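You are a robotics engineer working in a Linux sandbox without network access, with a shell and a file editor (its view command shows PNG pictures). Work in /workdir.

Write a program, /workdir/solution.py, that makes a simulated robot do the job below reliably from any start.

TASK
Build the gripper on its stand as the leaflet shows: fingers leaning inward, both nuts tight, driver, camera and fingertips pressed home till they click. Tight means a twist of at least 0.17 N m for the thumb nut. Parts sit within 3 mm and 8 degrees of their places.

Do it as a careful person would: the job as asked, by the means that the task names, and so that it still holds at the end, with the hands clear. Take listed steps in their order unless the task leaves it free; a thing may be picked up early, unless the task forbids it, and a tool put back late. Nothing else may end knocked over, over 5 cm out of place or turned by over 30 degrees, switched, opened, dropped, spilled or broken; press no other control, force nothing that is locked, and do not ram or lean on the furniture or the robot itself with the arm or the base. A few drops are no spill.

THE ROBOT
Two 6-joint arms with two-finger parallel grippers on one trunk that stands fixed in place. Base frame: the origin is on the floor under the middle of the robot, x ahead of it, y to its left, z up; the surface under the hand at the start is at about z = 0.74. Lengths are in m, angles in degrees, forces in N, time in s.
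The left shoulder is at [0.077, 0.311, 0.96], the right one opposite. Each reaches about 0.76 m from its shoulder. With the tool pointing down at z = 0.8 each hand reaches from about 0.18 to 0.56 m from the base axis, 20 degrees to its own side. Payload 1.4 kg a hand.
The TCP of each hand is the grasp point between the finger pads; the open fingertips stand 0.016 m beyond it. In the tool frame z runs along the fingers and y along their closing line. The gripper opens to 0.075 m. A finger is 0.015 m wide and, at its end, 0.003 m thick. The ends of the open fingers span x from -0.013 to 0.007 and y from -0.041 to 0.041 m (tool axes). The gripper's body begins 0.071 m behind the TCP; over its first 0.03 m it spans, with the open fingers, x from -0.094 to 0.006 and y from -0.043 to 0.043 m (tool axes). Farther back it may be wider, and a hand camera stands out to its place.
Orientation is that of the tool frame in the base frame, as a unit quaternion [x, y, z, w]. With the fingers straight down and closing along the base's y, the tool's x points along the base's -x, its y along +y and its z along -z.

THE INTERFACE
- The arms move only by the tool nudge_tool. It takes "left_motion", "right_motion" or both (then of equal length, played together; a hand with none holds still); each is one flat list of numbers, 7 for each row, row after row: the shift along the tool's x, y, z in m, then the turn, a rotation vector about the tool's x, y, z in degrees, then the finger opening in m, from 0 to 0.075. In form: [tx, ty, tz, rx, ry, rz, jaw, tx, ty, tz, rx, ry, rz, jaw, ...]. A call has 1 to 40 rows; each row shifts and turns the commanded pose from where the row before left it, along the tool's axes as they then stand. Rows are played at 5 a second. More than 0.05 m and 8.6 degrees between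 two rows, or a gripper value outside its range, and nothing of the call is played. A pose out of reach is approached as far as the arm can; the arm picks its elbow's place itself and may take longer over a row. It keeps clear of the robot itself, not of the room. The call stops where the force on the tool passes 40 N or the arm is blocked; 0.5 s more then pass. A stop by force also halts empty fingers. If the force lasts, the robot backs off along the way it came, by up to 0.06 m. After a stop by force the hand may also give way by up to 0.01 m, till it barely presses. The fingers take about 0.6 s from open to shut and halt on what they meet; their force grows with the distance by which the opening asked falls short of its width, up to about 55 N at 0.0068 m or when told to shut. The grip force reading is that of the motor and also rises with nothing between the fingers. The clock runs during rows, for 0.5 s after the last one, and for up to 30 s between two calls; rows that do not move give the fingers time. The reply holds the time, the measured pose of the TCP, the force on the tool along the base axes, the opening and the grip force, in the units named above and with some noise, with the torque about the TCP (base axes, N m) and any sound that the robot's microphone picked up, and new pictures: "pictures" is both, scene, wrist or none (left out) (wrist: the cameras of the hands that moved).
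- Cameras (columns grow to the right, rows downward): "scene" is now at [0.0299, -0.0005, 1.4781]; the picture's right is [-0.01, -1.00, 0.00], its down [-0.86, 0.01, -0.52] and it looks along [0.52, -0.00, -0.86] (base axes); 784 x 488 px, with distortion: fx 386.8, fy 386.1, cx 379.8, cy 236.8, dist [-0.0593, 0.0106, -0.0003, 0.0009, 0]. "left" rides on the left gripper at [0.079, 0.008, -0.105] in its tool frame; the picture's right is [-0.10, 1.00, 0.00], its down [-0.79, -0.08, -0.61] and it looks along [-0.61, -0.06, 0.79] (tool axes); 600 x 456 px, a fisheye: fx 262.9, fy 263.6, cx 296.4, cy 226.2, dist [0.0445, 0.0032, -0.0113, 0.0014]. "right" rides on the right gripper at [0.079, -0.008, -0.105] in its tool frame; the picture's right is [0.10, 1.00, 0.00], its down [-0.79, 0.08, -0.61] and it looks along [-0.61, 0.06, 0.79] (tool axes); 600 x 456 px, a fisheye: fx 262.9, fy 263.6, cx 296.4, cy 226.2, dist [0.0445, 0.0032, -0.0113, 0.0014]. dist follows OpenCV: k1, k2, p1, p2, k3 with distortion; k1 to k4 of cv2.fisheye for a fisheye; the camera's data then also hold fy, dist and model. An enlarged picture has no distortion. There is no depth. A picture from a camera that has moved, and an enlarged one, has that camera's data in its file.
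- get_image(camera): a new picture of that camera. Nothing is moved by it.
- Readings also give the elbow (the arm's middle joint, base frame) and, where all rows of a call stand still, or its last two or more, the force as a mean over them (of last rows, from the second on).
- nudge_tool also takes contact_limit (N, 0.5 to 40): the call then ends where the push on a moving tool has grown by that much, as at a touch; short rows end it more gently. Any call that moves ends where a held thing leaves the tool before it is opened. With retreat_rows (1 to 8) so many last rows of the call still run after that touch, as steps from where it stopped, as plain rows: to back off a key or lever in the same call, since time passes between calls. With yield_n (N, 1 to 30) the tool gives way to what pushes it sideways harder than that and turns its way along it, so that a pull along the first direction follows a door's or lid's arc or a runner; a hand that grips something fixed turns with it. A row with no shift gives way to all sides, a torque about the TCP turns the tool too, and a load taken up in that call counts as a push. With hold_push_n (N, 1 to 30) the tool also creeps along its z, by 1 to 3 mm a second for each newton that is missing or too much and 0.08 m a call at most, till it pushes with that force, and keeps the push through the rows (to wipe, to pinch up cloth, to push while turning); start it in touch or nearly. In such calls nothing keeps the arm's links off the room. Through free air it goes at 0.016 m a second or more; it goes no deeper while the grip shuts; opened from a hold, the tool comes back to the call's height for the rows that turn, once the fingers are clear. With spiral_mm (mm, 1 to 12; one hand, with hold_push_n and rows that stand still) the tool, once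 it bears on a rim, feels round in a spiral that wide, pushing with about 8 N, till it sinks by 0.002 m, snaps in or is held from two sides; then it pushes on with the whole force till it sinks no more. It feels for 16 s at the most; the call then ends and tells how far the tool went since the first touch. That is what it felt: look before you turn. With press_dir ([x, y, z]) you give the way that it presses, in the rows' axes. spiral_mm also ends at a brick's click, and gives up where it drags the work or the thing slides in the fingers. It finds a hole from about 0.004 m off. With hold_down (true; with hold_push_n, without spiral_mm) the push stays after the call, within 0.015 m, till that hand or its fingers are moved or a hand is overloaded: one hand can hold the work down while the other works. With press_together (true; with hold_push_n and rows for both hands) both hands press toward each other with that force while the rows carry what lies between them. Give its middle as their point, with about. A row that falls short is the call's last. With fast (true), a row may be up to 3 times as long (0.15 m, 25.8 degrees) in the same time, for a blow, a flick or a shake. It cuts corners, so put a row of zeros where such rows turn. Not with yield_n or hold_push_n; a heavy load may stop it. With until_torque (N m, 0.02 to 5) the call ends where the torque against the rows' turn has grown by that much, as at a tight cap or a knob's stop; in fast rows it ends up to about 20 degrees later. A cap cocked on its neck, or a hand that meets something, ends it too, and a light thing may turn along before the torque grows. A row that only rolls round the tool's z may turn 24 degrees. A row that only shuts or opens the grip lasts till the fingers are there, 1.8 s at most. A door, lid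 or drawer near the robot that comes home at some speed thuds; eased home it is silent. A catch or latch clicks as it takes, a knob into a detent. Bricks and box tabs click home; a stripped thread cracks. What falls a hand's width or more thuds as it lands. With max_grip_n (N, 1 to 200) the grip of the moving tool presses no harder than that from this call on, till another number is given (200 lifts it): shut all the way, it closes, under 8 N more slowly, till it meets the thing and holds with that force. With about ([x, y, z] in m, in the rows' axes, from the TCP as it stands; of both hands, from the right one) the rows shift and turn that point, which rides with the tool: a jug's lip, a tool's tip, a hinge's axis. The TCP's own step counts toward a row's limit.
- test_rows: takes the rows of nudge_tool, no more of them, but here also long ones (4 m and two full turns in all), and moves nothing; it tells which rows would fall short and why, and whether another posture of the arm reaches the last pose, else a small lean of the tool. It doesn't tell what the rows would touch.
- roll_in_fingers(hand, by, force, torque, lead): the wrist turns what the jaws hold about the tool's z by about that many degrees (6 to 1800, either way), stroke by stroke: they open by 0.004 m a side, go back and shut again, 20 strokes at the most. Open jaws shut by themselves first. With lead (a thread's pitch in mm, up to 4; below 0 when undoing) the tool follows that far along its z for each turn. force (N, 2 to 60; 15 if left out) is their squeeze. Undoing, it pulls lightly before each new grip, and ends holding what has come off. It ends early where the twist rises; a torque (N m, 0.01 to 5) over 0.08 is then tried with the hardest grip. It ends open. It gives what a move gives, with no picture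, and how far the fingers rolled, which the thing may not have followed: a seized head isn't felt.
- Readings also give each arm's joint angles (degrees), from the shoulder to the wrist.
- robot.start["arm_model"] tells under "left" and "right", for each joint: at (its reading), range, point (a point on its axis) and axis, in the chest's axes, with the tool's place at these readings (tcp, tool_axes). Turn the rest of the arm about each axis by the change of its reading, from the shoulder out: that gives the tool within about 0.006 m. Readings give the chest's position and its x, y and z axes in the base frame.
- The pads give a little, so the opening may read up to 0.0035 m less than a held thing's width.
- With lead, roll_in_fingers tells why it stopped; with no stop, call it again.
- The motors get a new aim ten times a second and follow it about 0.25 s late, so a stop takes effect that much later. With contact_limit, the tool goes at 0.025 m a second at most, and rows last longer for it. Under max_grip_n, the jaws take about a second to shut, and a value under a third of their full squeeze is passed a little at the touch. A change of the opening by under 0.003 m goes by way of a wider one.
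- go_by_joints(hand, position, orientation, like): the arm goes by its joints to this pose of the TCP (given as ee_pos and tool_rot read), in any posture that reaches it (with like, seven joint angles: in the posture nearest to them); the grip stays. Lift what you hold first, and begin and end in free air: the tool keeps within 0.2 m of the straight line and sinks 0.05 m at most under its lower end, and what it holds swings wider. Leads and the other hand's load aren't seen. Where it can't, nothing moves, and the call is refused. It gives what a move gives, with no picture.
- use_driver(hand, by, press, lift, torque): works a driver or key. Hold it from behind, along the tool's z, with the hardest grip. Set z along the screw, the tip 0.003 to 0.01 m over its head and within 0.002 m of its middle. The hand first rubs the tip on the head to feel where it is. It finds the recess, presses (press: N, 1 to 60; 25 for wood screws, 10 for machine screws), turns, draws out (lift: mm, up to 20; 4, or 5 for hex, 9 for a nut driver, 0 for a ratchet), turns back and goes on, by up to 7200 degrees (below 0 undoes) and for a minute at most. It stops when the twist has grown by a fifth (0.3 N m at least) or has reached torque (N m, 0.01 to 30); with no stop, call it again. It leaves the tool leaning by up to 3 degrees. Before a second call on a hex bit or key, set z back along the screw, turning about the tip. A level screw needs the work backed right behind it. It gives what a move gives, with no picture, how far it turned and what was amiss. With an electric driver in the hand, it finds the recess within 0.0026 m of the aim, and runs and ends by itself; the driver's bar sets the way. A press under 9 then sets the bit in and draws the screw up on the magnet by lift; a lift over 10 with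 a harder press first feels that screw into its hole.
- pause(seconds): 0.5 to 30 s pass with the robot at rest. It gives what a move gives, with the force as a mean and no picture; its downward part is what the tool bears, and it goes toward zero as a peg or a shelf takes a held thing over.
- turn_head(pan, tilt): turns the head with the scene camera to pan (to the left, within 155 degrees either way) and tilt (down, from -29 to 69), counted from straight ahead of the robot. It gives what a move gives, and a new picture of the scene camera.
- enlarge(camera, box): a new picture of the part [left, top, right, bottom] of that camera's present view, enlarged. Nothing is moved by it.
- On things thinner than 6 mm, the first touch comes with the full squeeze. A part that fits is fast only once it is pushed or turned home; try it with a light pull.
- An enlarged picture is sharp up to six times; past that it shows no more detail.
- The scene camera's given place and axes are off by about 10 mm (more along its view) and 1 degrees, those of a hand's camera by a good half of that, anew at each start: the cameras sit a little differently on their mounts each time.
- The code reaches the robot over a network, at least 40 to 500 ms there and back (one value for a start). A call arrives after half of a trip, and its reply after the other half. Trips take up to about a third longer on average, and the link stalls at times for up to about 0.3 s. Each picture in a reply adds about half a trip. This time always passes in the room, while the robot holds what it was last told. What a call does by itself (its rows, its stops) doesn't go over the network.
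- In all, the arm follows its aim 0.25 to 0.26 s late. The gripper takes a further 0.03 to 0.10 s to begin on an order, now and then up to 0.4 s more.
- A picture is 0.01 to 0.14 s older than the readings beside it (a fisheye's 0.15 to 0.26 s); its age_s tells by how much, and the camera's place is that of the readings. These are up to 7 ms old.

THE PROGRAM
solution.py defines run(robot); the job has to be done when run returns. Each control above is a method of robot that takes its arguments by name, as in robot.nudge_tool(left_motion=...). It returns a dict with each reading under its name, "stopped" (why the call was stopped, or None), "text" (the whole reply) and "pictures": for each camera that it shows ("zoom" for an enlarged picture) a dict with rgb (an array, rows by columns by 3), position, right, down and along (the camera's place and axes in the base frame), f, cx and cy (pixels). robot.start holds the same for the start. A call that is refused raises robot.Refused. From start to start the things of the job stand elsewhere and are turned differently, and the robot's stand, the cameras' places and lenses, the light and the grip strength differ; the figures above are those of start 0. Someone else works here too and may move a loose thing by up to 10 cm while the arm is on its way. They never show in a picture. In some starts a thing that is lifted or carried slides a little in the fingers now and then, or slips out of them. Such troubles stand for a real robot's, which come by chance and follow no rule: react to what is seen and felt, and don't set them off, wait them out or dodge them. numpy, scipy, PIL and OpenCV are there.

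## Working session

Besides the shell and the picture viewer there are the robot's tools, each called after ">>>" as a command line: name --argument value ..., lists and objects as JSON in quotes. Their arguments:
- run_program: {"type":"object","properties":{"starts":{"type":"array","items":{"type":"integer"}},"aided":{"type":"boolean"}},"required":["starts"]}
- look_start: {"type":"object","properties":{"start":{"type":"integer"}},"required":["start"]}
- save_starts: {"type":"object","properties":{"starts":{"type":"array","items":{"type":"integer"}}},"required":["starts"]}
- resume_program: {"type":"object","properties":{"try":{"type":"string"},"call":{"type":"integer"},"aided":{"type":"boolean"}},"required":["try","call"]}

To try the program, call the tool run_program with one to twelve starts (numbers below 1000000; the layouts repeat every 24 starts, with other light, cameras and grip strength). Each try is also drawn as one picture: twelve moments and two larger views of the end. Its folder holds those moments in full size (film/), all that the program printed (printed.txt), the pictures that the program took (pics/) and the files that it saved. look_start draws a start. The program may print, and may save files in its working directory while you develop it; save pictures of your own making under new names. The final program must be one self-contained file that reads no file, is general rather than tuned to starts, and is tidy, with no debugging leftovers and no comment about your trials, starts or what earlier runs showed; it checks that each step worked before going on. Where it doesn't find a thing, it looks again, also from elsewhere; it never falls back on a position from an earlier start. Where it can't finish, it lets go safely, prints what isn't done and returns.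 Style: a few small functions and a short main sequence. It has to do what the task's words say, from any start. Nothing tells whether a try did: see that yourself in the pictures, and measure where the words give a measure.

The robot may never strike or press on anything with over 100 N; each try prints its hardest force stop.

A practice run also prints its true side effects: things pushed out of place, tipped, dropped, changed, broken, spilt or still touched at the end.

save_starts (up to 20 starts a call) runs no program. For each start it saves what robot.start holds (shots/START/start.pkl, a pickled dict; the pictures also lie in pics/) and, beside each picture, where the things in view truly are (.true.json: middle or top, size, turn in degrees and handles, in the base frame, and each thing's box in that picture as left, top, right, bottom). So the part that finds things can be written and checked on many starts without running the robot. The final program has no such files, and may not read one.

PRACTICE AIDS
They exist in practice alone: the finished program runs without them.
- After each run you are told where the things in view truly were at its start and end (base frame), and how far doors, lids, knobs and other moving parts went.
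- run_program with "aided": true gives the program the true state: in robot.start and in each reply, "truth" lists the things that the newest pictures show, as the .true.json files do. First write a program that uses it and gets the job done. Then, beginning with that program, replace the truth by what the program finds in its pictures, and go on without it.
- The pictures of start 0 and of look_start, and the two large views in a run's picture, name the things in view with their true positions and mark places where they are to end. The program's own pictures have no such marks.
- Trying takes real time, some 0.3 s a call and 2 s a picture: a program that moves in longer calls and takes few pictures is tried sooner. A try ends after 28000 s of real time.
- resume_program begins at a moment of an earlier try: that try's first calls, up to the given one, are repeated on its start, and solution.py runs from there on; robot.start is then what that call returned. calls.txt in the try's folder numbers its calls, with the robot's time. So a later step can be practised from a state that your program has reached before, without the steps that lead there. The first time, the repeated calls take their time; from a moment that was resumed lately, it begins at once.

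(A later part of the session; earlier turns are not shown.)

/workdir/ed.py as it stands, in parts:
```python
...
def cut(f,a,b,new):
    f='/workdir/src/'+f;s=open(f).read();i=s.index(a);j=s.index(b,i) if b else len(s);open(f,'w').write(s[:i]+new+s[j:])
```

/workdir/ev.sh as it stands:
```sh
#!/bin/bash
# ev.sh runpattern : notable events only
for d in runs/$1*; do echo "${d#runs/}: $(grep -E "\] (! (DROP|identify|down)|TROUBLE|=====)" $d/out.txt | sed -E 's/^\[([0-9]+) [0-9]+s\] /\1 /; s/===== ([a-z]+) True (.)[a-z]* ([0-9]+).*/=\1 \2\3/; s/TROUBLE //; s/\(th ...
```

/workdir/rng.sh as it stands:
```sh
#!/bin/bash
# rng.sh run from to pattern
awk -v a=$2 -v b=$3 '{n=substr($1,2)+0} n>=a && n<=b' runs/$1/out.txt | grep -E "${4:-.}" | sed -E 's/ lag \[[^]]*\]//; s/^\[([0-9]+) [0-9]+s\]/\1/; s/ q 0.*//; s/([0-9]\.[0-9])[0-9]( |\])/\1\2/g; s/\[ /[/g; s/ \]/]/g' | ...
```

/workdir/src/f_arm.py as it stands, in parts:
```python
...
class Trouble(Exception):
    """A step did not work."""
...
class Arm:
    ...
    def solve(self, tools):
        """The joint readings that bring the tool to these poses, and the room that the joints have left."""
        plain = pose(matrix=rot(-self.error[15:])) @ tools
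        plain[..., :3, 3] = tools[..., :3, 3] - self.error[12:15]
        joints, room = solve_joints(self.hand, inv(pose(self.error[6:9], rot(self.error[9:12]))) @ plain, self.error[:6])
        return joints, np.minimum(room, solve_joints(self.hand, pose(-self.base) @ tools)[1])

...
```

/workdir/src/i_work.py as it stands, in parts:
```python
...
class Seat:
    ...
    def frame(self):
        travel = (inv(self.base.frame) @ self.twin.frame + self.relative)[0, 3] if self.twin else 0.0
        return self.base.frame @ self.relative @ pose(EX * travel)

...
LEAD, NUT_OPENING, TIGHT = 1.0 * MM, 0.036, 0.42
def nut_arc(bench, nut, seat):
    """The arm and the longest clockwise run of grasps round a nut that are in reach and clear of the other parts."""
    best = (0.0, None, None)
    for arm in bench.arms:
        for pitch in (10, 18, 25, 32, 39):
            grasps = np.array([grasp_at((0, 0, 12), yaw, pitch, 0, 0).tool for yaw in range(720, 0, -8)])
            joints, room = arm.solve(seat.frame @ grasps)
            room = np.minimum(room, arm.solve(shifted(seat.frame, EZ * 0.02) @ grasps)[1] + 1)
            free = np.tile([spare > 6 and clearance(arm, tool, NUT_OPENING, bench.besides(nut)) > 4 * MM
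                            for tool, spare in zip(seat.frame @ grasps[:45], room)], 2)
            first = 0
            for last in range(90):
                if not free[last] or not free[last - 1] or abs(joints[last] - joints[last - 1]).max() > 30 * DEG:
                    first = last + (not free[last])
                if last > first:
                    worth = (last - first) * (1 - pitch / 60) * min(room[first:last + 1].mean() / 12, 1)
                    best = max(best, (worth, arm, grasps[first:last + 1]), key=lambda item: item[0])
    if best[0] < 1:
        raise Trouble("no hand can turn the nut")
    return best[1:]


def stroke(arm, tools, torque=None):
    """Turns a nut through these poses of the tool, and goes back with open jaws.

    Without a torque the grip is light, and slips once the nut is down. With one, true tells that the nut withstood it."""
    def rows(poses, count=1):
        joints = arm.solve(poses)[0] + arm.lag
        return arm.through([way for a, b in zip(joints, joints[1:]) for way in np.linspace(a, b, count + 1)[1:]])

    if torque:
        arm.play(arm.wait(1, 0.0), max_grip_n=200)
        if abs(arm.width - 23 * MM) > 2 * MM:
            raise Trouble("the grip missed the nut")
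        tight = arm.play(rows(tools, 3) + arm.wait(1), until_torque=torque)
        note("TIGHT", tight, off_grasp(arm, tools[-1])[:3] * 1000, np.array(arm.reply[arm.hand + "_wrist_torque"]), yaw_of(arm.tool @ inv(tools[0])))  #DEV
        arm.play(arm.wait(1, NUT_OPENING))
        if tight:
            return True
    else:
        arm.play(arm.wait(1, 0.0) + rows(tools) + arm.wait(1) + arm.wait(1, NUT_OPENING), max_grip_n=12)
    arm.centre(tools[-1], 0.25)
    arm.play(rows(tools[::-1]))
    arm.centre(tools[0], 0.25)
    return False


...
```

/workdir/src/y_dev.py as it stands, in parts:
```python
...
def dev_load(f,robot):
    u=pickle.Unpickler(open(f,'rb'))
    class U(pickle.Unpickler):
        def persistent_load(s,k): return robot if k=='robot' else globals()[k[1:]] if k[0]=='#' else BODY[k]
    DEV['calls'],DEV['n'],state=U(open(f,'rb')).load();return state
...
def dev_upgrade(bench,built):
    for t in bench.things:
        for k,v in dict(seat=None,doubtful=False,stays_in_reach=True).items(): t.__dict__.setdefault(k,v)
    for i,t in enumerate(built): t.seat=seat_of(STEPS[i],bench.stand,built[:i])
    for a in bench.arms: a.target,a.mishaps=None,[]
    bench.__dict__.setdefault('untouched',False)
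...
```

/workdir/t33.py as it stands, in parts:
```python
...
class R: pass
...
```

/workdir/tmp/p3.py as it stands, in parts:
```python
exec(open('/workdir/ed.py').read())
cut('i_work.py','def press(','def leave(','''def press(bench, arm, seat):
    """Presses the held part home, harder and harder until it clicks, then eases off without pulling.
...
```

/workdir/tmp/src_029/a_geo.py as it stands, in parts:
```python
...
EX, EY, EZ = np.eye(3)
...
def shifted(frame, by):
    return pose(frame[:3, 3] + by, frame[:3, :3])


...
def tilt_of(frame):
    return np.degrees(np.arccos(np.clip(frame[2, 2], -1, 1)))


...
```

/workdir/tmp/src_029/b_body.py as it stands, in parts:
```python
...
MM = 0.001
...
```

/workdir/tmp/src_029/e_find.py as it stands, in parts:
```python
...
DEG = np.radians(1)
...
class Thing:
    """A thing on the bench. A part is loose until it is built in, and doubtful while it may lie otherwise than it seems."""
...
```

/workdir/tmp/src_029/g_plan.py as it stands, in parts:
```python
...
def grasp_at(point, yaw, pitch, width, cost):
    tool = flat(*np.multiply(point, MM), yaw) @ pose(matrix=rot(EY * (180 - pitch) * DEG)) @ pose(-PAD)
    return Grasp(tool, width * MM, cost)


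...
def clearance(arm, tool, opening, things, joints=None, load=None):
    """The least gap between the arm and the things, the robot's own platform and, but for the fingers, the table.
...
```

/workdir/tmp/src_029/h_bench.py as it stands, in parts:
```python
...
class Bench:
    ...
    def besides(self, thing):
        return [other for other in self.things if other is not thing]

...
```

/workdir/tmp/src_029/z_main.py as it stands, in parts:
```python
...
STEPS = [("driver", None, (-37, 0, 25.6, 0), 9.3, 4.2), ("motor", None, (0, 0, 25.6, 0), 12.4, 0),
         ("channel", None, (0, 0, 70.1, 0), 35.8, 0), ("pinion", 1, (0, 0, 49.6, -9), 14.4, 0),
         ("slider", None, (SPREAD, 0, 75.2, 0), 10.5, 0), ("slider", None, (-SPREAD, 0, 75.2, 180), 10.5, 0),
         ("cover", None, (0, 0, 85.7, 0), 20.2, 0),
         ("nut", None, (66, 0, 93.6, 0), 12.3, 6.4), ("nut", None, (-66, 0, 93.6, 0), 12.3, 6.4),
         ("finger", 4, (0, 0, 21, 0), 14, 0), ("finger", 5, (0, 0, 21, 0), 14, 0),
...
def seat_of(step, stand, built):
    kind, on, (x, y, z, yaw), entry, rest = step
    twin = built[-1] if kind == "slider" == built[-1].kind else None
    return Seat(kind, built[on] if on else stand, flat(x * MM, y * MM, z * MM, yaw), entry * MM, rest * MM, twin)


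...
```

>>> run_program --starts '[65,66,68,72,73,74,75,76,78,83]' --aided true

```text
start 65: the program ran to its end; ended at 1834 s after 623 calls; force stops 0; side effects: none; picture: runs/030_start65/film.png
truly, at the start (base frame, m): gear motor middle [0.47, 0.411, 0.772], turned -67.0 degrees; guide channel middle [0.39, 0.522, 0.748], turned -101.0 degrees; pinion middle [0.66, 0.383, 0.751], turned 99.0 degrees; slotted cover middle [0.336, -0.292, 0.744], turned -178.0 degrees; toothed slider middle [0.392, 0.347, 0.757], turned -147.0 degrees; gripper finger middle [0.351, -0.14, 0.774], turned 127.0 degrees; toothed slider middle [0.305, 0.363, 0.757], turned 133.0 degrees; gripper finger middle [0.374, 0.014, 0.774], turned -47.0 degrees; motor driver middle [0.364, 0.085, 0.756], turned 76.0 degrees; thumb nut middle [0.269, -0.024, 0.747], turned 32.0 degrees; rubber fingertip middle [0.512, -0.073, 0.753], turned -156.0 degrees; thumb nut middle [0.493, -0.253, 0.747], turned -93.0 degrees; rubber fingertip middle [0.608, 0.09, 0.753], turned -60.0 degrees; palm camera middle [0.592, 0.189, 0.754], turned -92.0 degrees
truly, at the end (base frame, m): gear motor middle [0.485, 0.1, 0.798], turned 172.0 degrees; guide channel middle [0.485, 0.1, 0.818], turned 90.0 degrees; pinion middle [0.485, 0.1, 0.826], turned 9.0 degrees; slotted cover middle [0.485, 0.099, 0.83], turned 90.0 degrees; toothed slider middle [0.486, 0.082, 0.833], turned -90.0 degrees; gripper finger middle [0.486, 0.131, 0.87], turned 90.0 degrees; toothed slider middle [0.485, 0.118, 0.833], turned 90.0 degrees; gripper finger middle [0.486, 0.069, 0.87], turned -90.0 degrees; motor driver middle [0.485, 0.137, 0.783], turned 90.0 degrees; thumb nut middle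 [0.485, 0.034, 0.841], turned 57.0 degrees; rubber fingertip middle [0.486, 0.121, 0.903], turned -90.0 degrees; thumb nut middle [0.485, 0.166, 0.841], turned 2.0 degrees; rubber fingertip middle [0.486, 0.079, 0.903], turned -91.0 degrees; palm camera middle [0.439, 0.1, 0.799], turned -90.0 degrees
The gripper is built.

start 66: the program ran to its end; ended at 2442 s after 882 calls; force stops 0; side effects: none; picture: runs/030_start66/film.png
truly, at the start (base frame, m): gear motor middle [0.329, 0.197, 0.772], turned 44.0 degrees; guide channel middle [0.537, 0.081, 0.748], turned 175.0 degrees; pinion middle [0.618, -0.184, 0.751], turned -103.0 degrees; slotted cover middle [0.409, -0.305, 0.744], turned -74.0 degrees; toothed slider middle [0.356, 0.12, 0.757], turned 7.0 degrees; gripper finger middle [0.497, -0.316, 0.774], turned -177.0 degrees; toothed slider middle [0.358, -0.067, 0.757], turned -79.0 degrees; gripper finger middle [0.412, -0.146, 0.774], turned -89.0 degrees; motor driver middle [0.422, 0.043, 0.756], turned -24.0 degrees; thumb nut middle [0.544, -0.264, 0.747], turned 161.0 degrees; rubber fingertip middle [0.475, -0.511, 0.753], turned 57.0 degrees; thumb nut middle [0.309, -0.263, 0.747], turned -93.0 degrees; rubber fingertip middle [0.473, -0.416, 0.753], turned 167.0 degrees; palm camera middle [0.452, 0.21, 0.754], turned -34.0 degrees
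truly, at the end (base frame, m): gear motor middle [0.535, -0.1, 0.798], turned 13.0 degrees; guide channel middle [0.535, -0.1, 0.818], turned -90.0 degrees; pinion middle [0.535, -0.1, 0.826], turned -175.0 degrees; slotted cover middle [0.535, -0.101, 0.83], turned 90.0 degrees; gripper finger middle [0.534, -0.069, 0.87], turned 90.0 degrees; toothed slider middle [0.535, -0.119, 0.833], turned -90.0 degrees; gripper finger middle [0.536, -0.132, 0.87], turned -90.0 degrees; motor driver middle [0.535, -0.063, 0.783], turned 90.0 degrees; thumb nut middle [0.535, -0.166, 0.841], turned 167.0 degrees; rubber fingertip middle [0.536, -0.122, 0.903], turned 89.0 degrees; thumb nut middle [0.535, -0.034, 0.841], turned -1.0 degrees; rubber fingertip middle [0.534, -0.079, 0.903], turned 90.0 degrees; palm camera middle [0.489, -0.1, 0.799], turned -90.0 degrees
trouble: the pinion is not where it was
The gripper is built.

start 68: the program ran to its end; ended at 1949 s after 699 calls; force stops 0; side effects: none; picture: runs/030_start68/film.png
truly, at the start (base frame, m): gear motor middle [0.343, 0.206, 0.772], turned 106.0 degrees; guide channel middle [0.413, 0.32, 0.748], turned -174.0 degrees; pinion middle [0.584, 0.126, 0.751], turned -78.0 degrees; slotted cover middle [0.322, -0.142, 0.744], turned -115.0 degrees; toothed slider middle [0.653, 0.287, 0.757], turned -91.0 degrees; gripper finger middle [0.653, -0.072, 0.774], turned -156.0 degrees; toothed slider middle [0.53, 0.235, 0.757], turned 36.0 degrees; gripper finger middle [0.531, -0.325, 0.774], turned -163.0 degrees; motor driver middle [0.296, 0.062, 0.756], turned -10.0 degrees; thumb nut middle [0.554, 0.012, 0.747], turned -81.0 degrees; rubber fingertip middle [0.597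, -0.052, 0.753], turned 28.0 degrees; thumb nut middle [0.582, -0.098, 0.747], turned 61.0 degrees; rubber fingertip middle [0.438, -0.18, 0.753], turned 75.0 degrees; palm camera middle [0.479, 0.432, 0.754], turned -13.0 degrees
truly, at the end (base frame, m): gear motor middle [0.485, 0.0, 0.798], turned 28.0 degrees; guide channel middle [0.485, 0.0, 0.818], turned 90.0 degrees; pinion middle [0.485, 0.0, 0.826], turned -93.0 degrees; slotted cover middle [0.485, 0.0, 0.83], turned -90.0 degrees; toothed slider middle [0.486, -0.017, 0.833], turned -90.0 degrees; gripper finger middle [0.486, 0.031, 0.87], turned 90.0 degrees; gripper finger middle [0.486, -0.03, 0.87], turned -90.0 degrees; motor driver middle [0.485, 0.037, 0.783], turned -90.0 degrees; thumb nut middle [0.485, 0.066, 0.841], turned -100.0 degrees; rubber fingertip middle [0.486, 0.022, 0.903], turned 88.0 degrees; thumb nut middle [0.485, -0.066, 0.841], turned 47.0 degrees; rubber fingertip middle [0.486, -0.02, 0.903], turned 89.0 degrees; palm camera middle [0.439, 0.0, 0.799], turned -90.0 degrees
trouble: the nut is not where it was
The gripper is built.

start 72: the program ran to its end; ended at 627 s after 217 calls; force stops 0; side effects: none; picture: runs/030_start72/film.png
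truly, at the start (base frame, m): gear motor middle [0.664, 0.273, 0.772], turned 158.0 degrees; guide channel middle [0.423, 0.511, 0.748], turned -128.0 degrees; pinion middle [0.714, 0.276, 0.751], turned 86.0 degrees; slotted cover middle [0.408, -0.27, 0.744], turned -122.0 degrees; toothed slider middle [0.416, -0.042, 0.757], turned -105.0 degrees; gripper finger middle [0.626, 0.002, 0.774], turned -11.0 degrees; toothed slider middle [0.414, 0.276, 0.757], turned -69.0 degrees; gripper finger middle [0.548, -0.194, 0.774], turned 81.0 degrees; motor driver middle [0.778, 0.337, 0.756], turned -62.0 degrees; thumb nut middle [0.305, -0.227, 0.747], turned -98.0 degrees; rubber fingertip middle [0.325, -0.056, 0.753], turned -108.0 degrees; thumb nut middle [0.354, 0.169, 0.747], turned 103.0 degrees; rubber fingertip middle [0.474, -0.152, 0.753], turned -136.0 degrees; palm camera middle [0.613, 0.176, 0.754], turned 26.0 degrees
truly, at the end (base frame, m): gear motor middle [0.535, 0.05, 0.798], turned 98.0 degrees; guide channel middle [0.535, 0.05, 0.818], turned 90.0 degrees; pinion middle [0.535, 0.05, 0.826], turned 80.0 degrees; slotted cover middle [0.535, 0.05, 0.83], turned -90.0 degrees; toothed slider middle [0.535, 0.068, 0.833], turned 90.0 degrees; gripper finger middle [0.626, 0.002, 0.774], turned -11.0 degrees; toothed slider middle [0.535, 0.032, 0.833], turned -90.0 degrees; gripper finger middle [0.548, -0.194, 0.774], turned 81.0 degrees; motor driver middle [0.535, 0.087, 0.783], turned -89.0 degrees; thumb nut middle [0.305, -0.227, 0.747], turned -98.0 degrees; rubber fingertip middle [0.325, -0.056, 0.753], turned -108.0 degrees; thumb nut middle [0.535, -0.016, 0.847], turned 98.0 degrees; rubber fingertip middle [0.474, -0.152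, 0.753], turned -136.0 degrees; palm camera middle [0.613, 0.176, 0.754], turned 26.0 degrees
trouble: the channel is not where it was
trouble: no hand can turn the nut
trouble: no hand can turn the nut
trouble: no hand can turn the nut
trouble: no hand can turn the nut
trouble: no hand can turn the nut
trouble: no hand can turn the nut
trouble: no hand can turn the nut
trouble: no hand can turn the nut
Given up, as no hand can turn the nut. Not done: nut, nut, finger, finger, fingertip, fingertip, camera, centring.

start 73: the program ran to its end; ended at 1986 s after 679 calls; force stops 1, the hardest at 40 N; side effects: none; picture: runs/030_start73/film.png
truly, at the start (base frame, m): gear motor middle [0.283, -0.109, 0.772], turned 78.0 degrees; guide channel middle [0.357, 0.363, 0.748], turned -84.0 degrees; pinion middle [0.463, 0.332, 0.751], turned 49.0 degrees; slotted cover middle [0.412, -0.34, 0.744], turned 61.0 degrees; toothed slider middle [0.682, 0.269, 0.757], turned 48.0 degrees; gripper finger middle [0.686, -0.333, 0.774], turned -10.0 degrees; toothed slider middle [0.515, 0.388, 0.757], turned 180.0 degrees; gripper finger middle [0.357, -0.224, 0.774], turned -143.0 degrees; motor driver middle [0.455, 0.182, 0.756], turned -111.0 degrees; thumb nut middle [0.612, -0.337, 0.747], turned -82.0 degrees; rubber fingertip middle [0.454, 0.126, 0.753], turned 155.0 degrees; thumb nut middle [0.35, -0.149, 0.747], turned 140.0 degrees; rubber fingertip middle [0.442, -0.224, 0.753], turned -178.0 degrees; palm camera middle [0.399, 0.174, 0.754], turned 80.0 degrees; leaflet middle [0.67, -0.065, 0.873], turned -91.0 degrees
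truly, at the end (base frame, m): gear motor middle [0.485, -0.05, 0.798], turned 3.0 degrees; guide channel middle [0.485, -0.05, 0.818], turned 90.0 degrees; pinion middle [0.485, -0.05, 0.826], turned -31.0 degrees; slotted cover middle [0.485, -0.049, 0.83], turned 90.0 degrees; gripper finger middle [0.486, -0.019, 0.87], turned 90.0 degrees; toothed slider middle [0.485, -0.067, 0.833], turned -90.0 degrees; gripper finger middle [0.486, -0.08, 0.87], turned -90.0 degrees; motor driver middle [0.485, -0.013, 0.783], turned 90.0 degrees; thumb nut middle [0.485, 0.016, 0.841], turned -126.0 degrees; rubber fingertip middle [0.486, -0.029, 0.903], turned 90.0 degrees; thumb nut middle [0.485, -0.116, 0.841], turned 25.0 degrees; rubber fingertip middle [0.486, -0.07, 0.903], turned 90.0 degrees; palm camera middle [0.439, -0.05, 0.799], turned 90.0 degrees
trouble: stopped in row 3 (right hand): the force on the tool passed its limit at 40 N (the readings are from after the stop); the commanded pose is now the measured one
The gripper is built.

start 74: the program ran to its end; ended at 1889 s after 630 calls; force stops 0; side effects: none; picture: runs/030_start74/film.png
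truly, at the start (base frame, m): gear motor middle [0.519, 0.202, 0.772], turned 170.0 degrees; guide channel middle [0.311, 0.321, 0.748], turned 92.0 degrees; pinion middle [0.332, -0.038, 0.751], turned 96.0 degrees; slotted cover middle [0.341, -0.331, 0.744], turned -157.0 degrees; toothed slider middle [0.439, 0.163, 0.757], turned -2.0 degrees; gripper finger middle [0.36, -0.162, 0.774], turned -119.0 degrees; toothed slider middle [0.489, 0.426, 0.757], turned 137.0 degrees; gripper finger middle [0.384, -0.458, 0.774], turned 160.0 degrees; motor driver middle [0.568, 0.137, 0.756], turned -145.0 degrees; thumb nut middle [0.383, 0.022, 0.747], turned -120.0 degrees; rubber fingertip middle [0.503, -0.23, 0.753], turned 109.0 degrees; thumb nut middle [0.464, -0.186, 0.747], turned -163.0 degrees; rubber fingertip middle [0.491, -0.331, 0.753], turned -54.0 degrees; palm camera middle [0.608, 0.262, 0.754], turned -154.0 degrees
truly, at the end (base frame, m): gear motor middle [0.485, 0.0, 0.798], turned 50.0 degrees; guide channel middle [0.485, 0.0, 0.818], turned 90.0 degrees; pinion middle [0.485, 0.0, 0.826], turned -21.0 degrees; slotted cover middle [0.485, 0.001, 0.83], turned -90.0 degrees; toothed slider middle [0.485, -0.017, 0.833], turned -91.0 degrees; gripper finger middle [0.486, 0.031, 0.87], turned 88.0 degrees; gripper finger middle [0.485, -0.03, 0.87], turned -91.0 degrees; motor driver middle [0.485, 0.037, 0.783], turned -90.0 degrees; thumb nut middle [0.485, 0.066, 0.841], turned -158.0 degrees; rubber fingertip middle [0.485, -0.019, 0.903], turned 89.0 degrees; thumb nut middle [0.485, -0.066, 0.841], turned -161.0 degrees; rubber fingertip middle [0.486, 0.023, 0.904], turned -92.0 degrees; palm camera middle [0.439, 0.0, 0.799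], turned -90.0 degrees
trouble: the pinion is not where it was
The gripper is built.

start 75: the program ran to its end; ended at 1796 s after 665 calls; force stops 0; side effects: none; picture: runs/030_start75/film.png
truly, at the start (base frame, m): gear motor middle [0.606, 0.062, 0.772], turned -32.0 degrees; guide channel middle [0.358, 0.287, 0.748], turned 128.0 degrees; pinion middle [0.588, -0.254, 0.751], turned 10.0 degrees; slotted cover middle [0.314, -0.319, 0.744], turned 70.0 degrees; toothed slider middle [0.483, 0.087, 0.757], turned -76.0 degrees; gripper finger middle [0.412, -0.392, 0.774], turned -149.0 degrees; toothed slider middle [0.49, 0.368, 0.757], turned -171.0 degrees; gripper finger middle [0.404, -0.247, 0.774], turned -37.0 degrees; motor driver middle [0.343, 0.151, 0.756], turned -64.0 degrees; thumb nut middle [0.369, 0.063, 0.747], turned -175.0 degrees; rubber fingertip middle [0.382, -0.063, 0.753], turned 163.0 degrees; thumb nut middle [0.504, -0.343, 0.747], turned 64.0 degrees; rubber fingertip middle [0.347, -0.468, 0.753], turned 94.0 degrees; palm camera middle [0.501, 0.207, 0.754], turned 147.0 degrees
truly, at the end (base frame, m): gear motor middle [0.485, -0.1, 0.798], turned -66.0 degrees; guide channel middle [0.485, -0.1, 0.818], turned 90.0 degrees; pinion middle [0.485, -0.1, 0.826], turned 8.0 degrees; slotted cover middle [0.485, -0.1, 0.83], turned -90.0 degrees; toothed slider middle [0.485, -0.117, 0.833], turned -90.0 degrees; gripper finger middle [0.485, -0.13, 0.87], turned -90.0 degrees; gripper finger middle [0.486, -0.069, 0.87], turned 89.0 degrees; motor driver middle [0.485, -0.063, 0.783], turned -90.0 degrees; thumb nut middle [0.485, -0.034, 0.841], turned -171.0 degrees; rubber fingertip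 middle [0.485, -0.12, 0.903], turned 89.0 degrees; thumb nut middle [0.485, -0.166, 0.841], turned -50.0 degrees; rubber fingertip middle [0.486, -0.079, 0.903], turned 89.0 degrees; palm camera middle [0.439, -0.1, 0.799], turned 91.0 degrees
The gripper is built.

start 76: the program ran to its end; ended at 1947 s after 697 calls; force stops 0; side effects: none; picture: runs/030_start76/film.png
truly, at the start (base frame, m): gear motor middle [0.358, 0.201, 0.772], turned 129.0 degrees; guide channel middle [0.16, 0.492, 0.748], turned -92.0 degrees; pinion middle [0.255, 0.725, 0.751], turned -59.0 degrees; slotted cover middle [0.519, 0.088, 0.744], turned 173.0 degrees; toothed slider middle [0.247, 0.403, 0.757], turned -45.0 degrees; gripper finger middle [0.298, 0.346, 0.774], turned -106.0 degrees; toothed slider middle [0.316, 0.601, 0.757], turned 25.0 degrees; gripper finger middle [0.541, 0.448, 0.774], turned 35.0 degrees; motor driver middle [0.433, 0.246, 0.756], turned -29.0 degrees; rubber fingertip middle [0.281, 0.25, 0.753], turned 68.0 degrees; thumb nut middle [0.551, 0.264, 0.747], turned -150.0 degrees; rubber fingertip middle [0.541, 0.384, 0.753], turned 57.0 degrees; palm camera middle [0.115, 0.626, 0.754], turned 25.0 degrees
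truly, at the end (base frame, m): gear motor middle [0.413, 0.414, 0.798], turned 88.0 degrees; guide channel middle [0.414, 0.414, 0.818], turned 135.0 degrees; pinion middle [0.413, 0.414, 0.826], turned 92.0 degrees; slotted cover middle [0.414, 0.413, 0.83], turned 135.0 degrees; toothed slider middle [0.401, 0.426, 0.833], turned 134.0 degrees; gripper finger middle [0.436, 0.392, 0.87], turned -45.0 degrees; toothed slider middle [0.427, 0.401, 0.833], turned -45.0 degrees; gripper finger middle [0.393, 0.436, 0.87], turned 134.0 degrees; motor driver middle [0.387, 0.44, 0.783], turned -45.0 degrees; thumb nut middle [0.46, 0.367, 0.841], turned -103.0 degrees; rubber fingertip middle [0.4, 0.428, 0.903], turned -46.0 degrees; thumb nut middle [0.367, 0.46, 0.841], turned 174.0 degrees; rubber fingertip middle [0.429, 0.4, 0.903], turned -46.0 degrees; palm camera middle [0.381, 0.381, 0.799], turned -45.0 degrees
trouble: the slider is not where it was
trouble: the finger does not go into its seat
The gripper is built.

start 78: the program ran to its end; ended at 2263 s after 668 calls; force stops 0; side effects: none; picture: runs/030_start78/film.png
truly, at the start (base frame, m): gear motor middle [0.294, 0.178, 0.772], turned -70.0 degrees; guide channel middle [0.378, 0.324, 0.748], turned -69.0 degrees; pinion middle [0.651, -0.131, 0.751], turned 48.0 degrees; slotted cover middle [0.446, -0.461, 0.744], turned 91.0 degrees; toothed slider middle [0.504, 0.197, 0.757], turned -173.0 degrees; gripper finger middle [0.55, -0.176, 0.774], turned -14.0 degrees; toothed slider middle [0.631, 0.161, 0.757], turned -136.0 degrees; gripper finger middle [0.531, -0.276, 0.774], turned 92.0 degrees; motor driver middle [0.545, 0.327, 0.756], turned -155.0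 degrees; thumb nut middle [0.401, 0.078, 0.747], turned 65.0 degrees; rubber fingertip middle [0.571, -0.098, 0.753], turned -125.0 degrees; thumb nut middle [0.451, -0.204, 0.747], turned 20.0 degrees; rubber fingertip middle [0.583, -0.329, 0.753], turned 61.0 degrees; palm camera middle [0.628, -0.061, 0.754], turned -99.0 degrees
truly, at the end (base frame, m): gear motor middle [0.485, -0.05, 0.798], turned -94.0 degrees; guide channel middle [0.485, -0.05, 0.818], turned -90.0 degrees; pinion middle [0.485, -0.05, 0.826], turned 79.0 degrees; slotted cover middle [0.485, -0.05, 0.83], turned -90.0 degrees; toothed slider middle [0.486, -0.067, 0.833], turned -90.0 degrees; gripper finger middle [0.486, -0.019, 0.87], turned 90.0 degrees; gripper finger middle [0.486, -0.08, 0.87], turned -90.0 degrees; motor driver middle [0.485, -0.013, 0.783], turned 90.0 degrees; thumb nut middle [0.485, 0.016, 0.841], turned 4.0 degrees; rubber fingertip middle [0.486, -0.07, 0.903], turned -91.0 degrees; thumb nut middle [0.485, -0.116, 0.841], turned -35.0 degrees; rubber fingertip middle [0.486, -0.029, 0.903], turned 89.0 degrees; palm camera middle [0.439, -0.05, 0.799], turned 90.0 degrees
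trouble: the pinion is not where it was
The gripper is built.

start 83: the program ran to its end; ended at 2342 s after 893 calls; force stops 0; side effects: none; picture: runs/030_start83/film.png
truly, at the start (base frame, m): gear motor middle [0.342, 0.156, 0.772], turned -70.0 degrees; guide channel middle [0.479, 0.229, 0.748], turned -45.0 degrees; pinion middle [0.363, -0.069, 0.751], turned -2.0 degrees; slotted cover middle [0.391, -0.303, 0.744], turned 33.0 degrees; toothed slider middle [0.524, 0.361, 0.757], turned 136.0 degrees; gripper finger middle [0.569, -0.268, 0.774], turned 96.0 degrees; toothed slider middle [0.384, 0.024, 0.757], turned -80.0 degrees; gripper finger middle [0.544, -0.359, 0.774], turned 68.0 degrees; motor driver middle [0.587, 0.049, 0.756], turned 137.0 degrees; thumb nut middle [0.634, -0.102, 0.747], turned -81.0 degrees; rubber fingertip middle [0.635, -0.063, 0.753], turned 81.0 degrees; thumb nut middle [0.407, -0.122, 0.747], turned 73.0 degrees; rubber fingertip middle [0.556, -0.431, 0.753], turned 128.0 degrees; palm camera middle [0.318, 0.034, 0.754], turned 147.0 degrees
truly, at the end (base frame, m): gear motor middle [0.535, -0.099, 0.798], turned -81.0 degrees; guide channel middle [0.536, -0.099, 0.818], turned -90.0 degrees; pinion middle [0.535, -0.1, 0.826], turned -31.0 degrees; slotted cover middle [0.535, -0.099, 0.83], turned -90.0 degrees; toothed slider middle [0.536, -0.082, 0.833], turned 89.0 degrees; gripper finger middle [0.536, -0.069, 0.87], turned 89.0 degrees; toothed slider middle [0.536, -0.118, 0.833], turned -90.0 degrees; gripper finger middle [0.536, -0.131, 0.87], turned -90.0 degrees; motor driver middle [0.535, -0.063, 0.783], turned 90.0 degrees; thumb nut middle [0.535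, -0.166, 0.841], turned 109.0 degrees; rubber fingertip middle [0.536, -0.079, 0.903], turned 88.0 degrees; thumb nut middle [0.535, -0.034, 0.841], turned 93.0 degrees; rubber fingertip middle [0.536, -0.12, 0.903], turned 90.0 degrees; palm camera middle [0.489, -0.1, 0.799], turned 90.0 degrees
trouble: the hand does not get round the fingertip
trouble: the hand does not get round the fingertip
trouble: the channel is not where it was
trouble: the finger is not where it was
The gripper is built.
```

```bash
cd /workdir; ./ev.sh 030 | cut -c1-200; for d in runs/030*; do echo $d $(grep -h "NUT" $d/out.txt | sed 's/.*\] //' | awk '{print $1,$2,$3}' | uniq -c | tr -s ' \n' ' '); done; for d in runs/02[5-9]*; do echo $d $(grep -h "NUT" $d/out.txt | sed 's/.*\] //' | awk '{print $1,$2,$3}' | uniq -c | tr -s ' \n' ' '); done
```

```text
030_start65: 157 =cover r10;162 down cover [380. -80.] 0;
030_start66: 82 =pinion r38;84 pinion is not where it was;112 id 0.85 [ 617 -189 751. ] [0. 0. 1.] (0);
030_start68: 25 =nut l26;27 nut is not where it was;34 id 0.82 [597 -15 747. ] [0. 0. 1.] (0);480 =finger r46;485 down finger [337. -78.] 0;557 =fingertip r30;561 down fingertip [ 380. -160.] 0;
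030_start72: 65 =channel l38;66 channel is not where it was;72 id 0.84 [535 493 747 ] [0. 0. 1.] (0);139 =slider r10;144 down slider [ 396. -111.] 0;199 =nut r34;217 no hand can turn nut;
030_start73: 524 =fingertip r26;542 stopped in row 3 (right hand):  40 N ;
030_start74: 81 =pinion l22;82 pinion is not where it was;89 id 0.80 [332 19 751. ] [0. 0. 1.] (0);460 =finger r10;465 down finger [ 298. -157.] 0;
030_start75: 
030_start76: 156 =slider l0;158 slider is not where it was;164 id 0.84 [211 494 757 ] [0. 0. 1.] (0);452 =finger l0;512 finger does not go into its seat;513 down finger [500. 316.] 0;
030_start78: 21 =fingertip r26;27 down fingertip [380. -80.] 0;117 =pinion r38;119 pinion is not where it was;127 id 0.86 [ 576 -112 751. ] [0. 0. 1.] (0);607 =camera r50;611 down camera [ 500. -200.]
030_start83: 21 =nut r42;27 down nut [ 380. -200.] 0;33 =fingertip r46;36 hand does not get round fingertip;40 =fingertip l46;43 hand does not get round fingertip;47 =fingertip r46;52 down fingertip [
runs/030_start65 10 left 18.00 9 9 left 10.00 9
runs/030_start66 11 right 25.00 6 1 right 25.00 5 22 right 32.00 4
runs/030_start68 8 right 18.00 10 10 left 25.00 9
runs/030_start72
runs/030_start73 10 right 10.00 8 9 left 32.00 9
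runs/030_start74 9 right 25.00 9 1 right 25.00 8 8 left 25.00 10
runs/030_start75 12 right 10.00 8 11 right 32.00 8
runs/030_start76 7 left 10.00 11 9 left 18.00 9
runs/030_start78 8 right 10.00 8 11 left 32.00 9
runs/030_start83 11 right 25.00 7 1 right 25.00 6 20 right 32.00 5
runs/025_start30 11 right 10.00 10 10 left 32.00 9
runs/025_start42 13 right 25.00 7 28 right 32.00 4
runs/025_start44 9 right 25.00 11 12 left 18.00 9
runs/025_start59 10 right 25.00 8 25 right 32.00 5
runs/026_start49 9 right 10.00 12 9 left 32.00 11
runs/026_start53 22 right 10.00 10 27 right 10.00 12
runs/026_start55 11 right 10.00 8 18 left 18.00 9
runs/026_start57
runs/027_start12 12 right 10.00 8 12 left 25.00 7
runs/027_start13 12 right 10.00 8 9 right 10.00 10
runs/027_start53 7 right 10.00 10 6 right 10.00 12
runs/027_start57 13 right 10.00 8 10 right 10.00 10
runs/028_start14 13 right 25.00 7 9 left 10.00 9
runs/028_start15 13 right 25.00 7 10 left 18.00 9
runs/028_start16 11 right 25.00 9 7 left 18.00 9
runs/028_start19 8 right 10.00 8 8 right 25.00 8
runs/028_start21 8 left 18.00 11 11 left 18.00 9
runs/028_start22 8 right 10.00 8 12 left 25.00 8 1 left 32.00 8
runs/028_start23 9 right 18.00 10 7 left 10.00 9
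runs/029_start14 11 right 25.00 8 7 left 10.00 9
runs/029_start16 10 right 18.00 10 8 left 18.00 10
runs/029_start19 10 right 10.00 8 1 right 18.00 10 10 right 25.00 8
runs/029_start22 8 right 10.00 8 13 left 32.00 8
runs/029_start25 9 right 10.00 8 11 left 25.00 8
runs/029_start29 8 right 10.00 8 7 right 10.00 10
runs/029_start31
runs/029_start32 10 right 18.00 10 12 left 32.00 8
runs/029_start34 7 right 10.00 10
runs/029_start39
```

```bash
cd /workdir && sed -n 60,128p src/a_geo.py && cat > t38.py <<'E'
exec(open('t33.py').read().split("if __name__")[0])
b,built=dev_load(glob.glob('runs/030_start72/ck_7_*')[0],R())
seat=seat_of(STEPS[7],b.stand,built);print(seat.frame[:3,3],[ (a.base*1000,a.error[:6]/DEG) for a in b.arms])
things=b.things
for arm in b.arms:
  for pitch in (18,25,32,39,46,53):
    yaws=list(range(360,0,-8))
    g=np.array([grasp_at((0,0,12),y,pitch,0,0).tool for y in yaws]);j,room=arm.solve(seat.frame@g);room=np.minimum(room,arm.solve(shifted(seat.frame,EZ*.02)@g)[1]+1)
    print(arm.hand,pitch,' '.join(f'{y}:{r:.0f}/{clearance(arm,seat.frame@t,NUT_OPENING,things)*1000:.0f}' for y,r,t in zip(yaws,room,g) if r>0))
E
python t38.py
```

```text
def norm(vector):
    return float(np.linalg.norm(vector))


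def unit(vector):
    return vector / np.maximum(np.linalg.norm(vector, axis=-1, keepdims=True), 1e-12)


def apart(a, b):
    """Distance (m) and angle (degrees) between two poses."""
    return norm(a[:3, 3] - b[:3, 3]), np.degrees(norm(rotvec(inv(a) @ b)))


def between(a, b, share):
    return pose(a[:3, 3] + share * (b[:3, 3] - a[:3, 3]), a[:3, :3] @ rot(share * rotvec(inv(a) @ b)))


# ---------------------------------------------------------------- arm kinematics

ARM_BASE = {"left": np.array([0.06, 0.3, 0.96]), "right": np.array([0.06, -0.3, 0.96])}
SHOULDER, UPPER_ARM, FOREARM, WRIST = 0.02, 0.264, (0.245, 0.06), 0.074
TOOL_IN_WRIST = pose((0.1663, 0, -0.044), np.array([[0, 0, 1], [0, 1, 0], [-1, 0, 0.0]]))
JOINT_LOW = np.radians([-148, -88, -76, -88, -88, -118])
JOINT_HIGH = np.radians([148, 118, 70, 88, 88, 118])
# The elbow's room counts for less: nearly straight it is unsteady, and folded up it makes friction read as a great force.
LOW_WEIGHT, HIGH_WEIGHT = (1, 1, 0.21, 1, 1, 1), (1, 1, 0.5, 1, 1, 1)


def joints_of(reply, hand):
    """The six joint angles in radians, signed alike for both arms."""
    a = np.radians(reply[hand + "_joint angles"])
    side = 1 if hand == "right" else -1
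    return np.array([side * a[0], a[1], a[3] - np.pi / 2, a[4], side * (np.pi / 2 - a[5]), side * a[6]])


def within_limits(q):
    return np.clip(q, JOINT_LOW + np.radians((0, 0, 7, 0, 0, 0)), JOINT_HIGH)


def links(hand, q):
    """The frames of the six links and of the tool."""
    steps = (((0, 0, 0), EZ), ((SHOULDER, 0, 0), EY), ((0, 0, UPPER_ARM), EY),
             ((FOREARM[0], 0, FOREARM[1]), EY), ((WRIST, 0, 0), EZ), ((0, 0, 0), EX))
    frames = [pose(ARM_BASE[hand])]
    for (offset, axis), angle in zip(steps, q):
        frames.append(frames[-1] @ pose(offset, rot(axis * angle)))
    return frames[1:] + [frames[-1] @ TOOL_IN_WRIST]


def solve_joints(hand, tools, offsets=0.0):
    """Joint readings for tool poses (..., 4, 4), and the least room left to any limit in degrees."""
    wrist = np.asarray(tools) @ inv(TOOL_IN_WRIST)
    at = wrist[..., :3, 3] - ARM_BASE[hand]
    q1 = np.arctan2(at[..., 1], at[..., 0])
    c, s = np.cos(q1)[..., None], np.sin(q1)[..., None]
    out, side = c * wrist[..., 0, :3] + s * wrist[..., 1, :3], c * wrist[..., 1, :3] - s * wrist[..., 0, :3]
    pitch = np.arctan2(-wrist[..., 2, 0], out[..., 0])
    q5 = np.arcsin(np.clip(side[..., 0], -1, 1))
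    q6 = np.arctan2(-side[..., 2], side[..., 1])
    r = np.hypot(at[..., 0], at[..., 1]) - SHOULDER - WRIST * np.cos(pitch)
    z = at[..., 2] + WRIST * np.sin(pitch)
    forearm = np.hypot(*FOREARM)
    cosine = (r * r + z * z - UPPER_ARM ** 2 - forearm ** 2) / (2 * UPPER_ARM * forearm)
    bend = np.arccos(np.clip(cosine, -1, 1))
    q2 = np.arctan2(r, z) - np.arctan2(forearm * np.sin(bend), UPPER_ARM + forearm * np.cos(bend))
    q3 = bend - np.arctan2(*FOREARM)
    q = np.stack([q1, q2, q3, pitch - q2 - q3, q5, q6], -1) - offsets
    room = np.degrees(np.minimum((q - JOINT_LOW) * LOW_WEIGHT, (JOINT_HIGH - q) * HIGH_WEIGHT).min(-1))
    return q, np.where(cosine > 1, np.minimum(room, 100 * (1 - cosine)), room)
[ 0.56 -0.02  0.83] [(array([19.77, -4.66,  0.  ]), array([ 0.28,  1.05, -0.3 ,  0.69, -1.45, -1.23])), (array([19.77, -4.66,  0.  ]), array([-0.18,  0.3 , -0.05, -1.59, -1.24,  3.5 ]))]
left 18 
left 25 80:3/-0 72:5/-0 64:5/-0 56:5/1 48:5/1 40:4/4 32:3/5
left 32 104:5/1 96:7/1 88:8/0 80:9/-0 72:10/-1 64:10/-1 56:10/-0 48:10/0 40:10/3 32:9/4 24:8/5 16:7/5 8:4/5
left 39 360:6/5 112:6/1 104:8/1 96:10/1 88:11/0 80:12/-1 72:13/-1 64:13/-1 56:13/-1 48:13/-0 40:13/2 32:12/3 24:11/4 16:10/5 8:8/5
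left 46 360:8/3 352:4/3 120:4/2 112:8/1 104:11/1 96:12/1 88:14/0 80:14/-1 72:15/-1 64:15/-1 56:15/-1 48:15/-1 40:15/0 32:14/2 24:13/3 16:12/5 8:10/3
left 53 360:10/-7 352:6/-6 120:7/2 112:10/1 104:13/1 96:14/1 88:15/-0 80:16/-1 72:17/-2 64:17/-2 56:17/-2 48:17/-2 40:17/-1 32:16/1 24:15/2 16:14/-5 8:12/-6
right 18 
right 25 160:4/5 152:5/5 144:6/5 136:7/3 128:7/1 120:7/1 112:7/0 104:7/0 96:6/1 88:5/1 80:3/-0
right 32 176:5/5 168:7/5 160:9/4 152:10/5 144:10/5 136:11/3 128:11/2 120:11/1 112:11/1 104:11/1 96:10/1 88:9/0 80:8/-0 72:7/-1 64:4/-1
right 39 184:4/5 176:8/5 168:10/5 160:11/4 152:12/4 144:13/5 136:14/4 128:14/2 120:14/2 112:14/1 104:14/1 96:13/1 88:12/0 80:11/-1 72:10/-1 64:7/-1 56:4/-1
right 46 184:7/5 176:10/5 168:12/5 160:13/4 152:14/4 144:15/5 136:16/4 128:16/3 120:16/2 112:16/1 104:16/1 96:15/1 88:14/0 80:13/-1 72:12/-1 64:9/-1 56:6/-1
right 53 192:0/5 184:8/5 176:11/5 168:14/5 160:15/5 152:16/4 144:17/4 136:18/4 128:18/2 120:18/2 112:18/1 104:18/1 96:17/1 88:16/-0 80:15/-1 72:13/-2 64:11/-2 56:8/-2
```

```bash
cd /workdir && python - <<'E'
exec(open('ed.py').read())
cut('i_work.py','            free = np.tile([spare > 6','def stroke','''            gaps = np.tile([clearance(arm, tool, NUT_OPENING, bench.besides(nut)) if spare > 6 else 0
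                            for tool, spare in zip(seat.frame @ grasps[:45], room)], 2)
            for arc in (slice(first, first + count) for first in range(45) for count in range(3, 25)):
                if abs(np.diff(joints[arc], axis=0)).max() < 30 * DEG:
                    ease = (1 - pitch / 60) * min(room[arc].mean() / 12, 1) * np.clip(gaps[arc].min() / (4 * MM), 0, 1)
                    best = max(best, (ease * (len(gaps[arc]) - 2), arm, grasps[arc]), key=lambda item: item[0])
    if best[0] <= 0:
        raise Trouble("no hand can turn the nut")
    return best[1:]


''')
E
cat > t38.py <<'E'
exec(open('t33.py').read().split("if __name__")[0])
seen={}
for c in sorted(glob.glob('runs/0[23]*/ck_0_*')):
    if c>'runs/023': s=int(c.split('/')[1].split('start')[1]);seen[s%24]=c
for s in sorted(seen):
    b,built=dev_load(seen[s],R());dev_upgrade(b,built);planned=[];out=[]
    b.things=[t for t in b.things if not t.loose]
    for step in STEPS[:9]:
        seat=seat_of(step,b.stand,planned);th=Thing(seat.kind,seat.frame)
        if seat.kind=='nut':
            arm,g=nut_arc(b,th,seat);out.append(f"{arm.hand[0]}{tilt_of(-g[0]):.0f} n{len(g)} gap{min(clearance(arm,seat.frame@t,NUT_OPENING,b.things) for t in g)*1000:.1f}")
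        th.loose=False;th.seat=seat;planned.append(th);b.things.append(th)
    print(s,' | '.join(out),end=' ;; ',flush=True)
E
time python t38.py; N=40 W=210 ./rng.sh 030_start83 33 52 "=====\|pick\|TROUBLE\|refit\|>>\|down"
```

```text
0 r39 n6 gap3.8 | l25 n7 gap3.9 ;; 1 r18 n10 gap3.3 | l25 n8 gap3.9 ;; 2 r25 n9 gap4.4 | l25 n10 gap3.9 ;; 3 r10 n8 gap5.4 | r25 n8 gap4.7 ;; 4 l10 n11 gap4.8 | l10 n9 gap4.3 ;; 5 r10 n8 gap5.4 | r10 n12 gap3.5 ;; 6 r18 n10 gap3.3 | l32 n9 gap4.1 ;; 7 r10 n8 gap5.4 | l25 n11 gap3.9 ;; 8 r25 n10 gap4.4 | l32 n8 gap4.1 ;; 9 r10 n8 gap5.4 | r10 n12 gap3.5 ;; 10 r10 n8 gap5.4 | r18 n9 gap5.0 ;; 11 r10 n8 gap5.4 | r32 n5 gap4.2 ;; 12 r18 n10 gap3.3 | l25 n8 gap3.9 ;; 13 r10 n8 gap5.4 | r10 n12 gap3.5 ;; 14 r25 n8 gap4.4 | l10 n9 gap4.3 ;; 15 r25 n8 gap4.4 | l10 n9 gap4.3 ;; 16 r25 n9 gap4.4 | l25 n10 gap3.9 ;; 17 l18 n9 gap4.1 | l10 n9 gap4.3 ;; 18 r32 n7 gap3.4 | l39 n6 gap2.8 ;; 19 r10 n8 gap5.4 | r25 n8 gap4.7 ;; 20 r25 n9 gap4.4 | l18 n9 gap4.7 ;; 21 l18 n11 gap4.1 | l10 n9 gap4.3 ;; 22 r18 n10 gap3.3 | l25 n9 gap3.9 ;; 23 r10 n8 gap5.4 | l10 n9 gap4.3 ;; 
real	0m39.965s
user	0m40.109s
sys	0m0.263s
```

```bash
cd /workdir && N=60 W=170 ./rng.sh 030_start76 452 560 "=====\|put\|TROUBLE\|>>\|down\|hold\|SEAT"; N=20 W=170 ./rng.sh 030_start73 524 548 "=====\|put\|TROUBLE\|>>\|down\|hold\|SEAT"
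```

```text
(no output)
```

```bash
cd /workdir && cat rng.sh; N=40 W=210 ./rng.sh 030_start83 33 52 "=====|pick|TROUBLE|refit|>>|down"
```

```text
#!/bin/bash
# rng.sh run from to pattern
awk -v a=$2 -v b=$3 '{n=substr($1,2)+0} n>=a && n<=b' runs/$1/out.txt | grep -E "${4:-.}" | sed -E 's/ lag \[[^]]*\]//; s/^\[([0-9]+) [0-9]+s\]/\1/; s/ q 0.*//; s/([0-9]\.[0-9])[0-9]( |\])/\1\2/g; s/\[ /[/g; s/ \]/]/g' | cut -c1-${W:-150} | head -${N:-60}
33 ===== fingertip True right 46 [0. 0. 20.] 21.0 7.1 skew -8.00
35 refit fingertip [0.1 -0.0 -0.] 0.6 0.2 0.8 47.40
35 pick 0 [-2.4 1.7 25.9] [0.3 -0. -0.0] b 15 F [3. -0.4 1.]
36 refit fingertip [0.0 0.2 -0.] 0.7 0.1 0.9 48.30
36 pick 1 [-0.7 -1. -2.0] [-0.0 0.0 -0.5] b 12 F [-9.3 -3.2 2.7]
36 TROUBLE the hand does not get round the fingertip
40 ===== fingertip True left 46 [0. 6. 20.] 15.0 10.9 skew -24.00
43 refit fingertip [-10.3 2.8 -0.] -7.2 0.5 0.9 57.55
43 pick 0 [9.5 1.7 46.9] [-0.1 0.4 7.6] b 11 F [-5.1 2.9 2.5]
43 TROUBLE the hand does not get round the fingertip
47 ===== fingertip True right 46 [0. 0. 20.] 21.0 7.1 skew 0.00
49 refit fingertip [0.5 -0.1 -0.] 0.3 0.2 0.9 54.60
49 pick 0 [-0.8 1.4 27.0] [0.2 -0.1 0.3] b 19 F [1.3 0.3 2.1]
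50 refit fingertip [0.0 -0.1 -0.] -0.3 0.4 0.9 50.30
50 pick 1 [-0.4 1.0 -0.7] [0.1 -0.0 -0.1] b 22 F [-6.2 -2.4 2.5]
51 refit fingertip [0.1 0.1 0.] 0.1 0.0 0.8 41.35
52 ! down fingertip [420. 80.] 0
```

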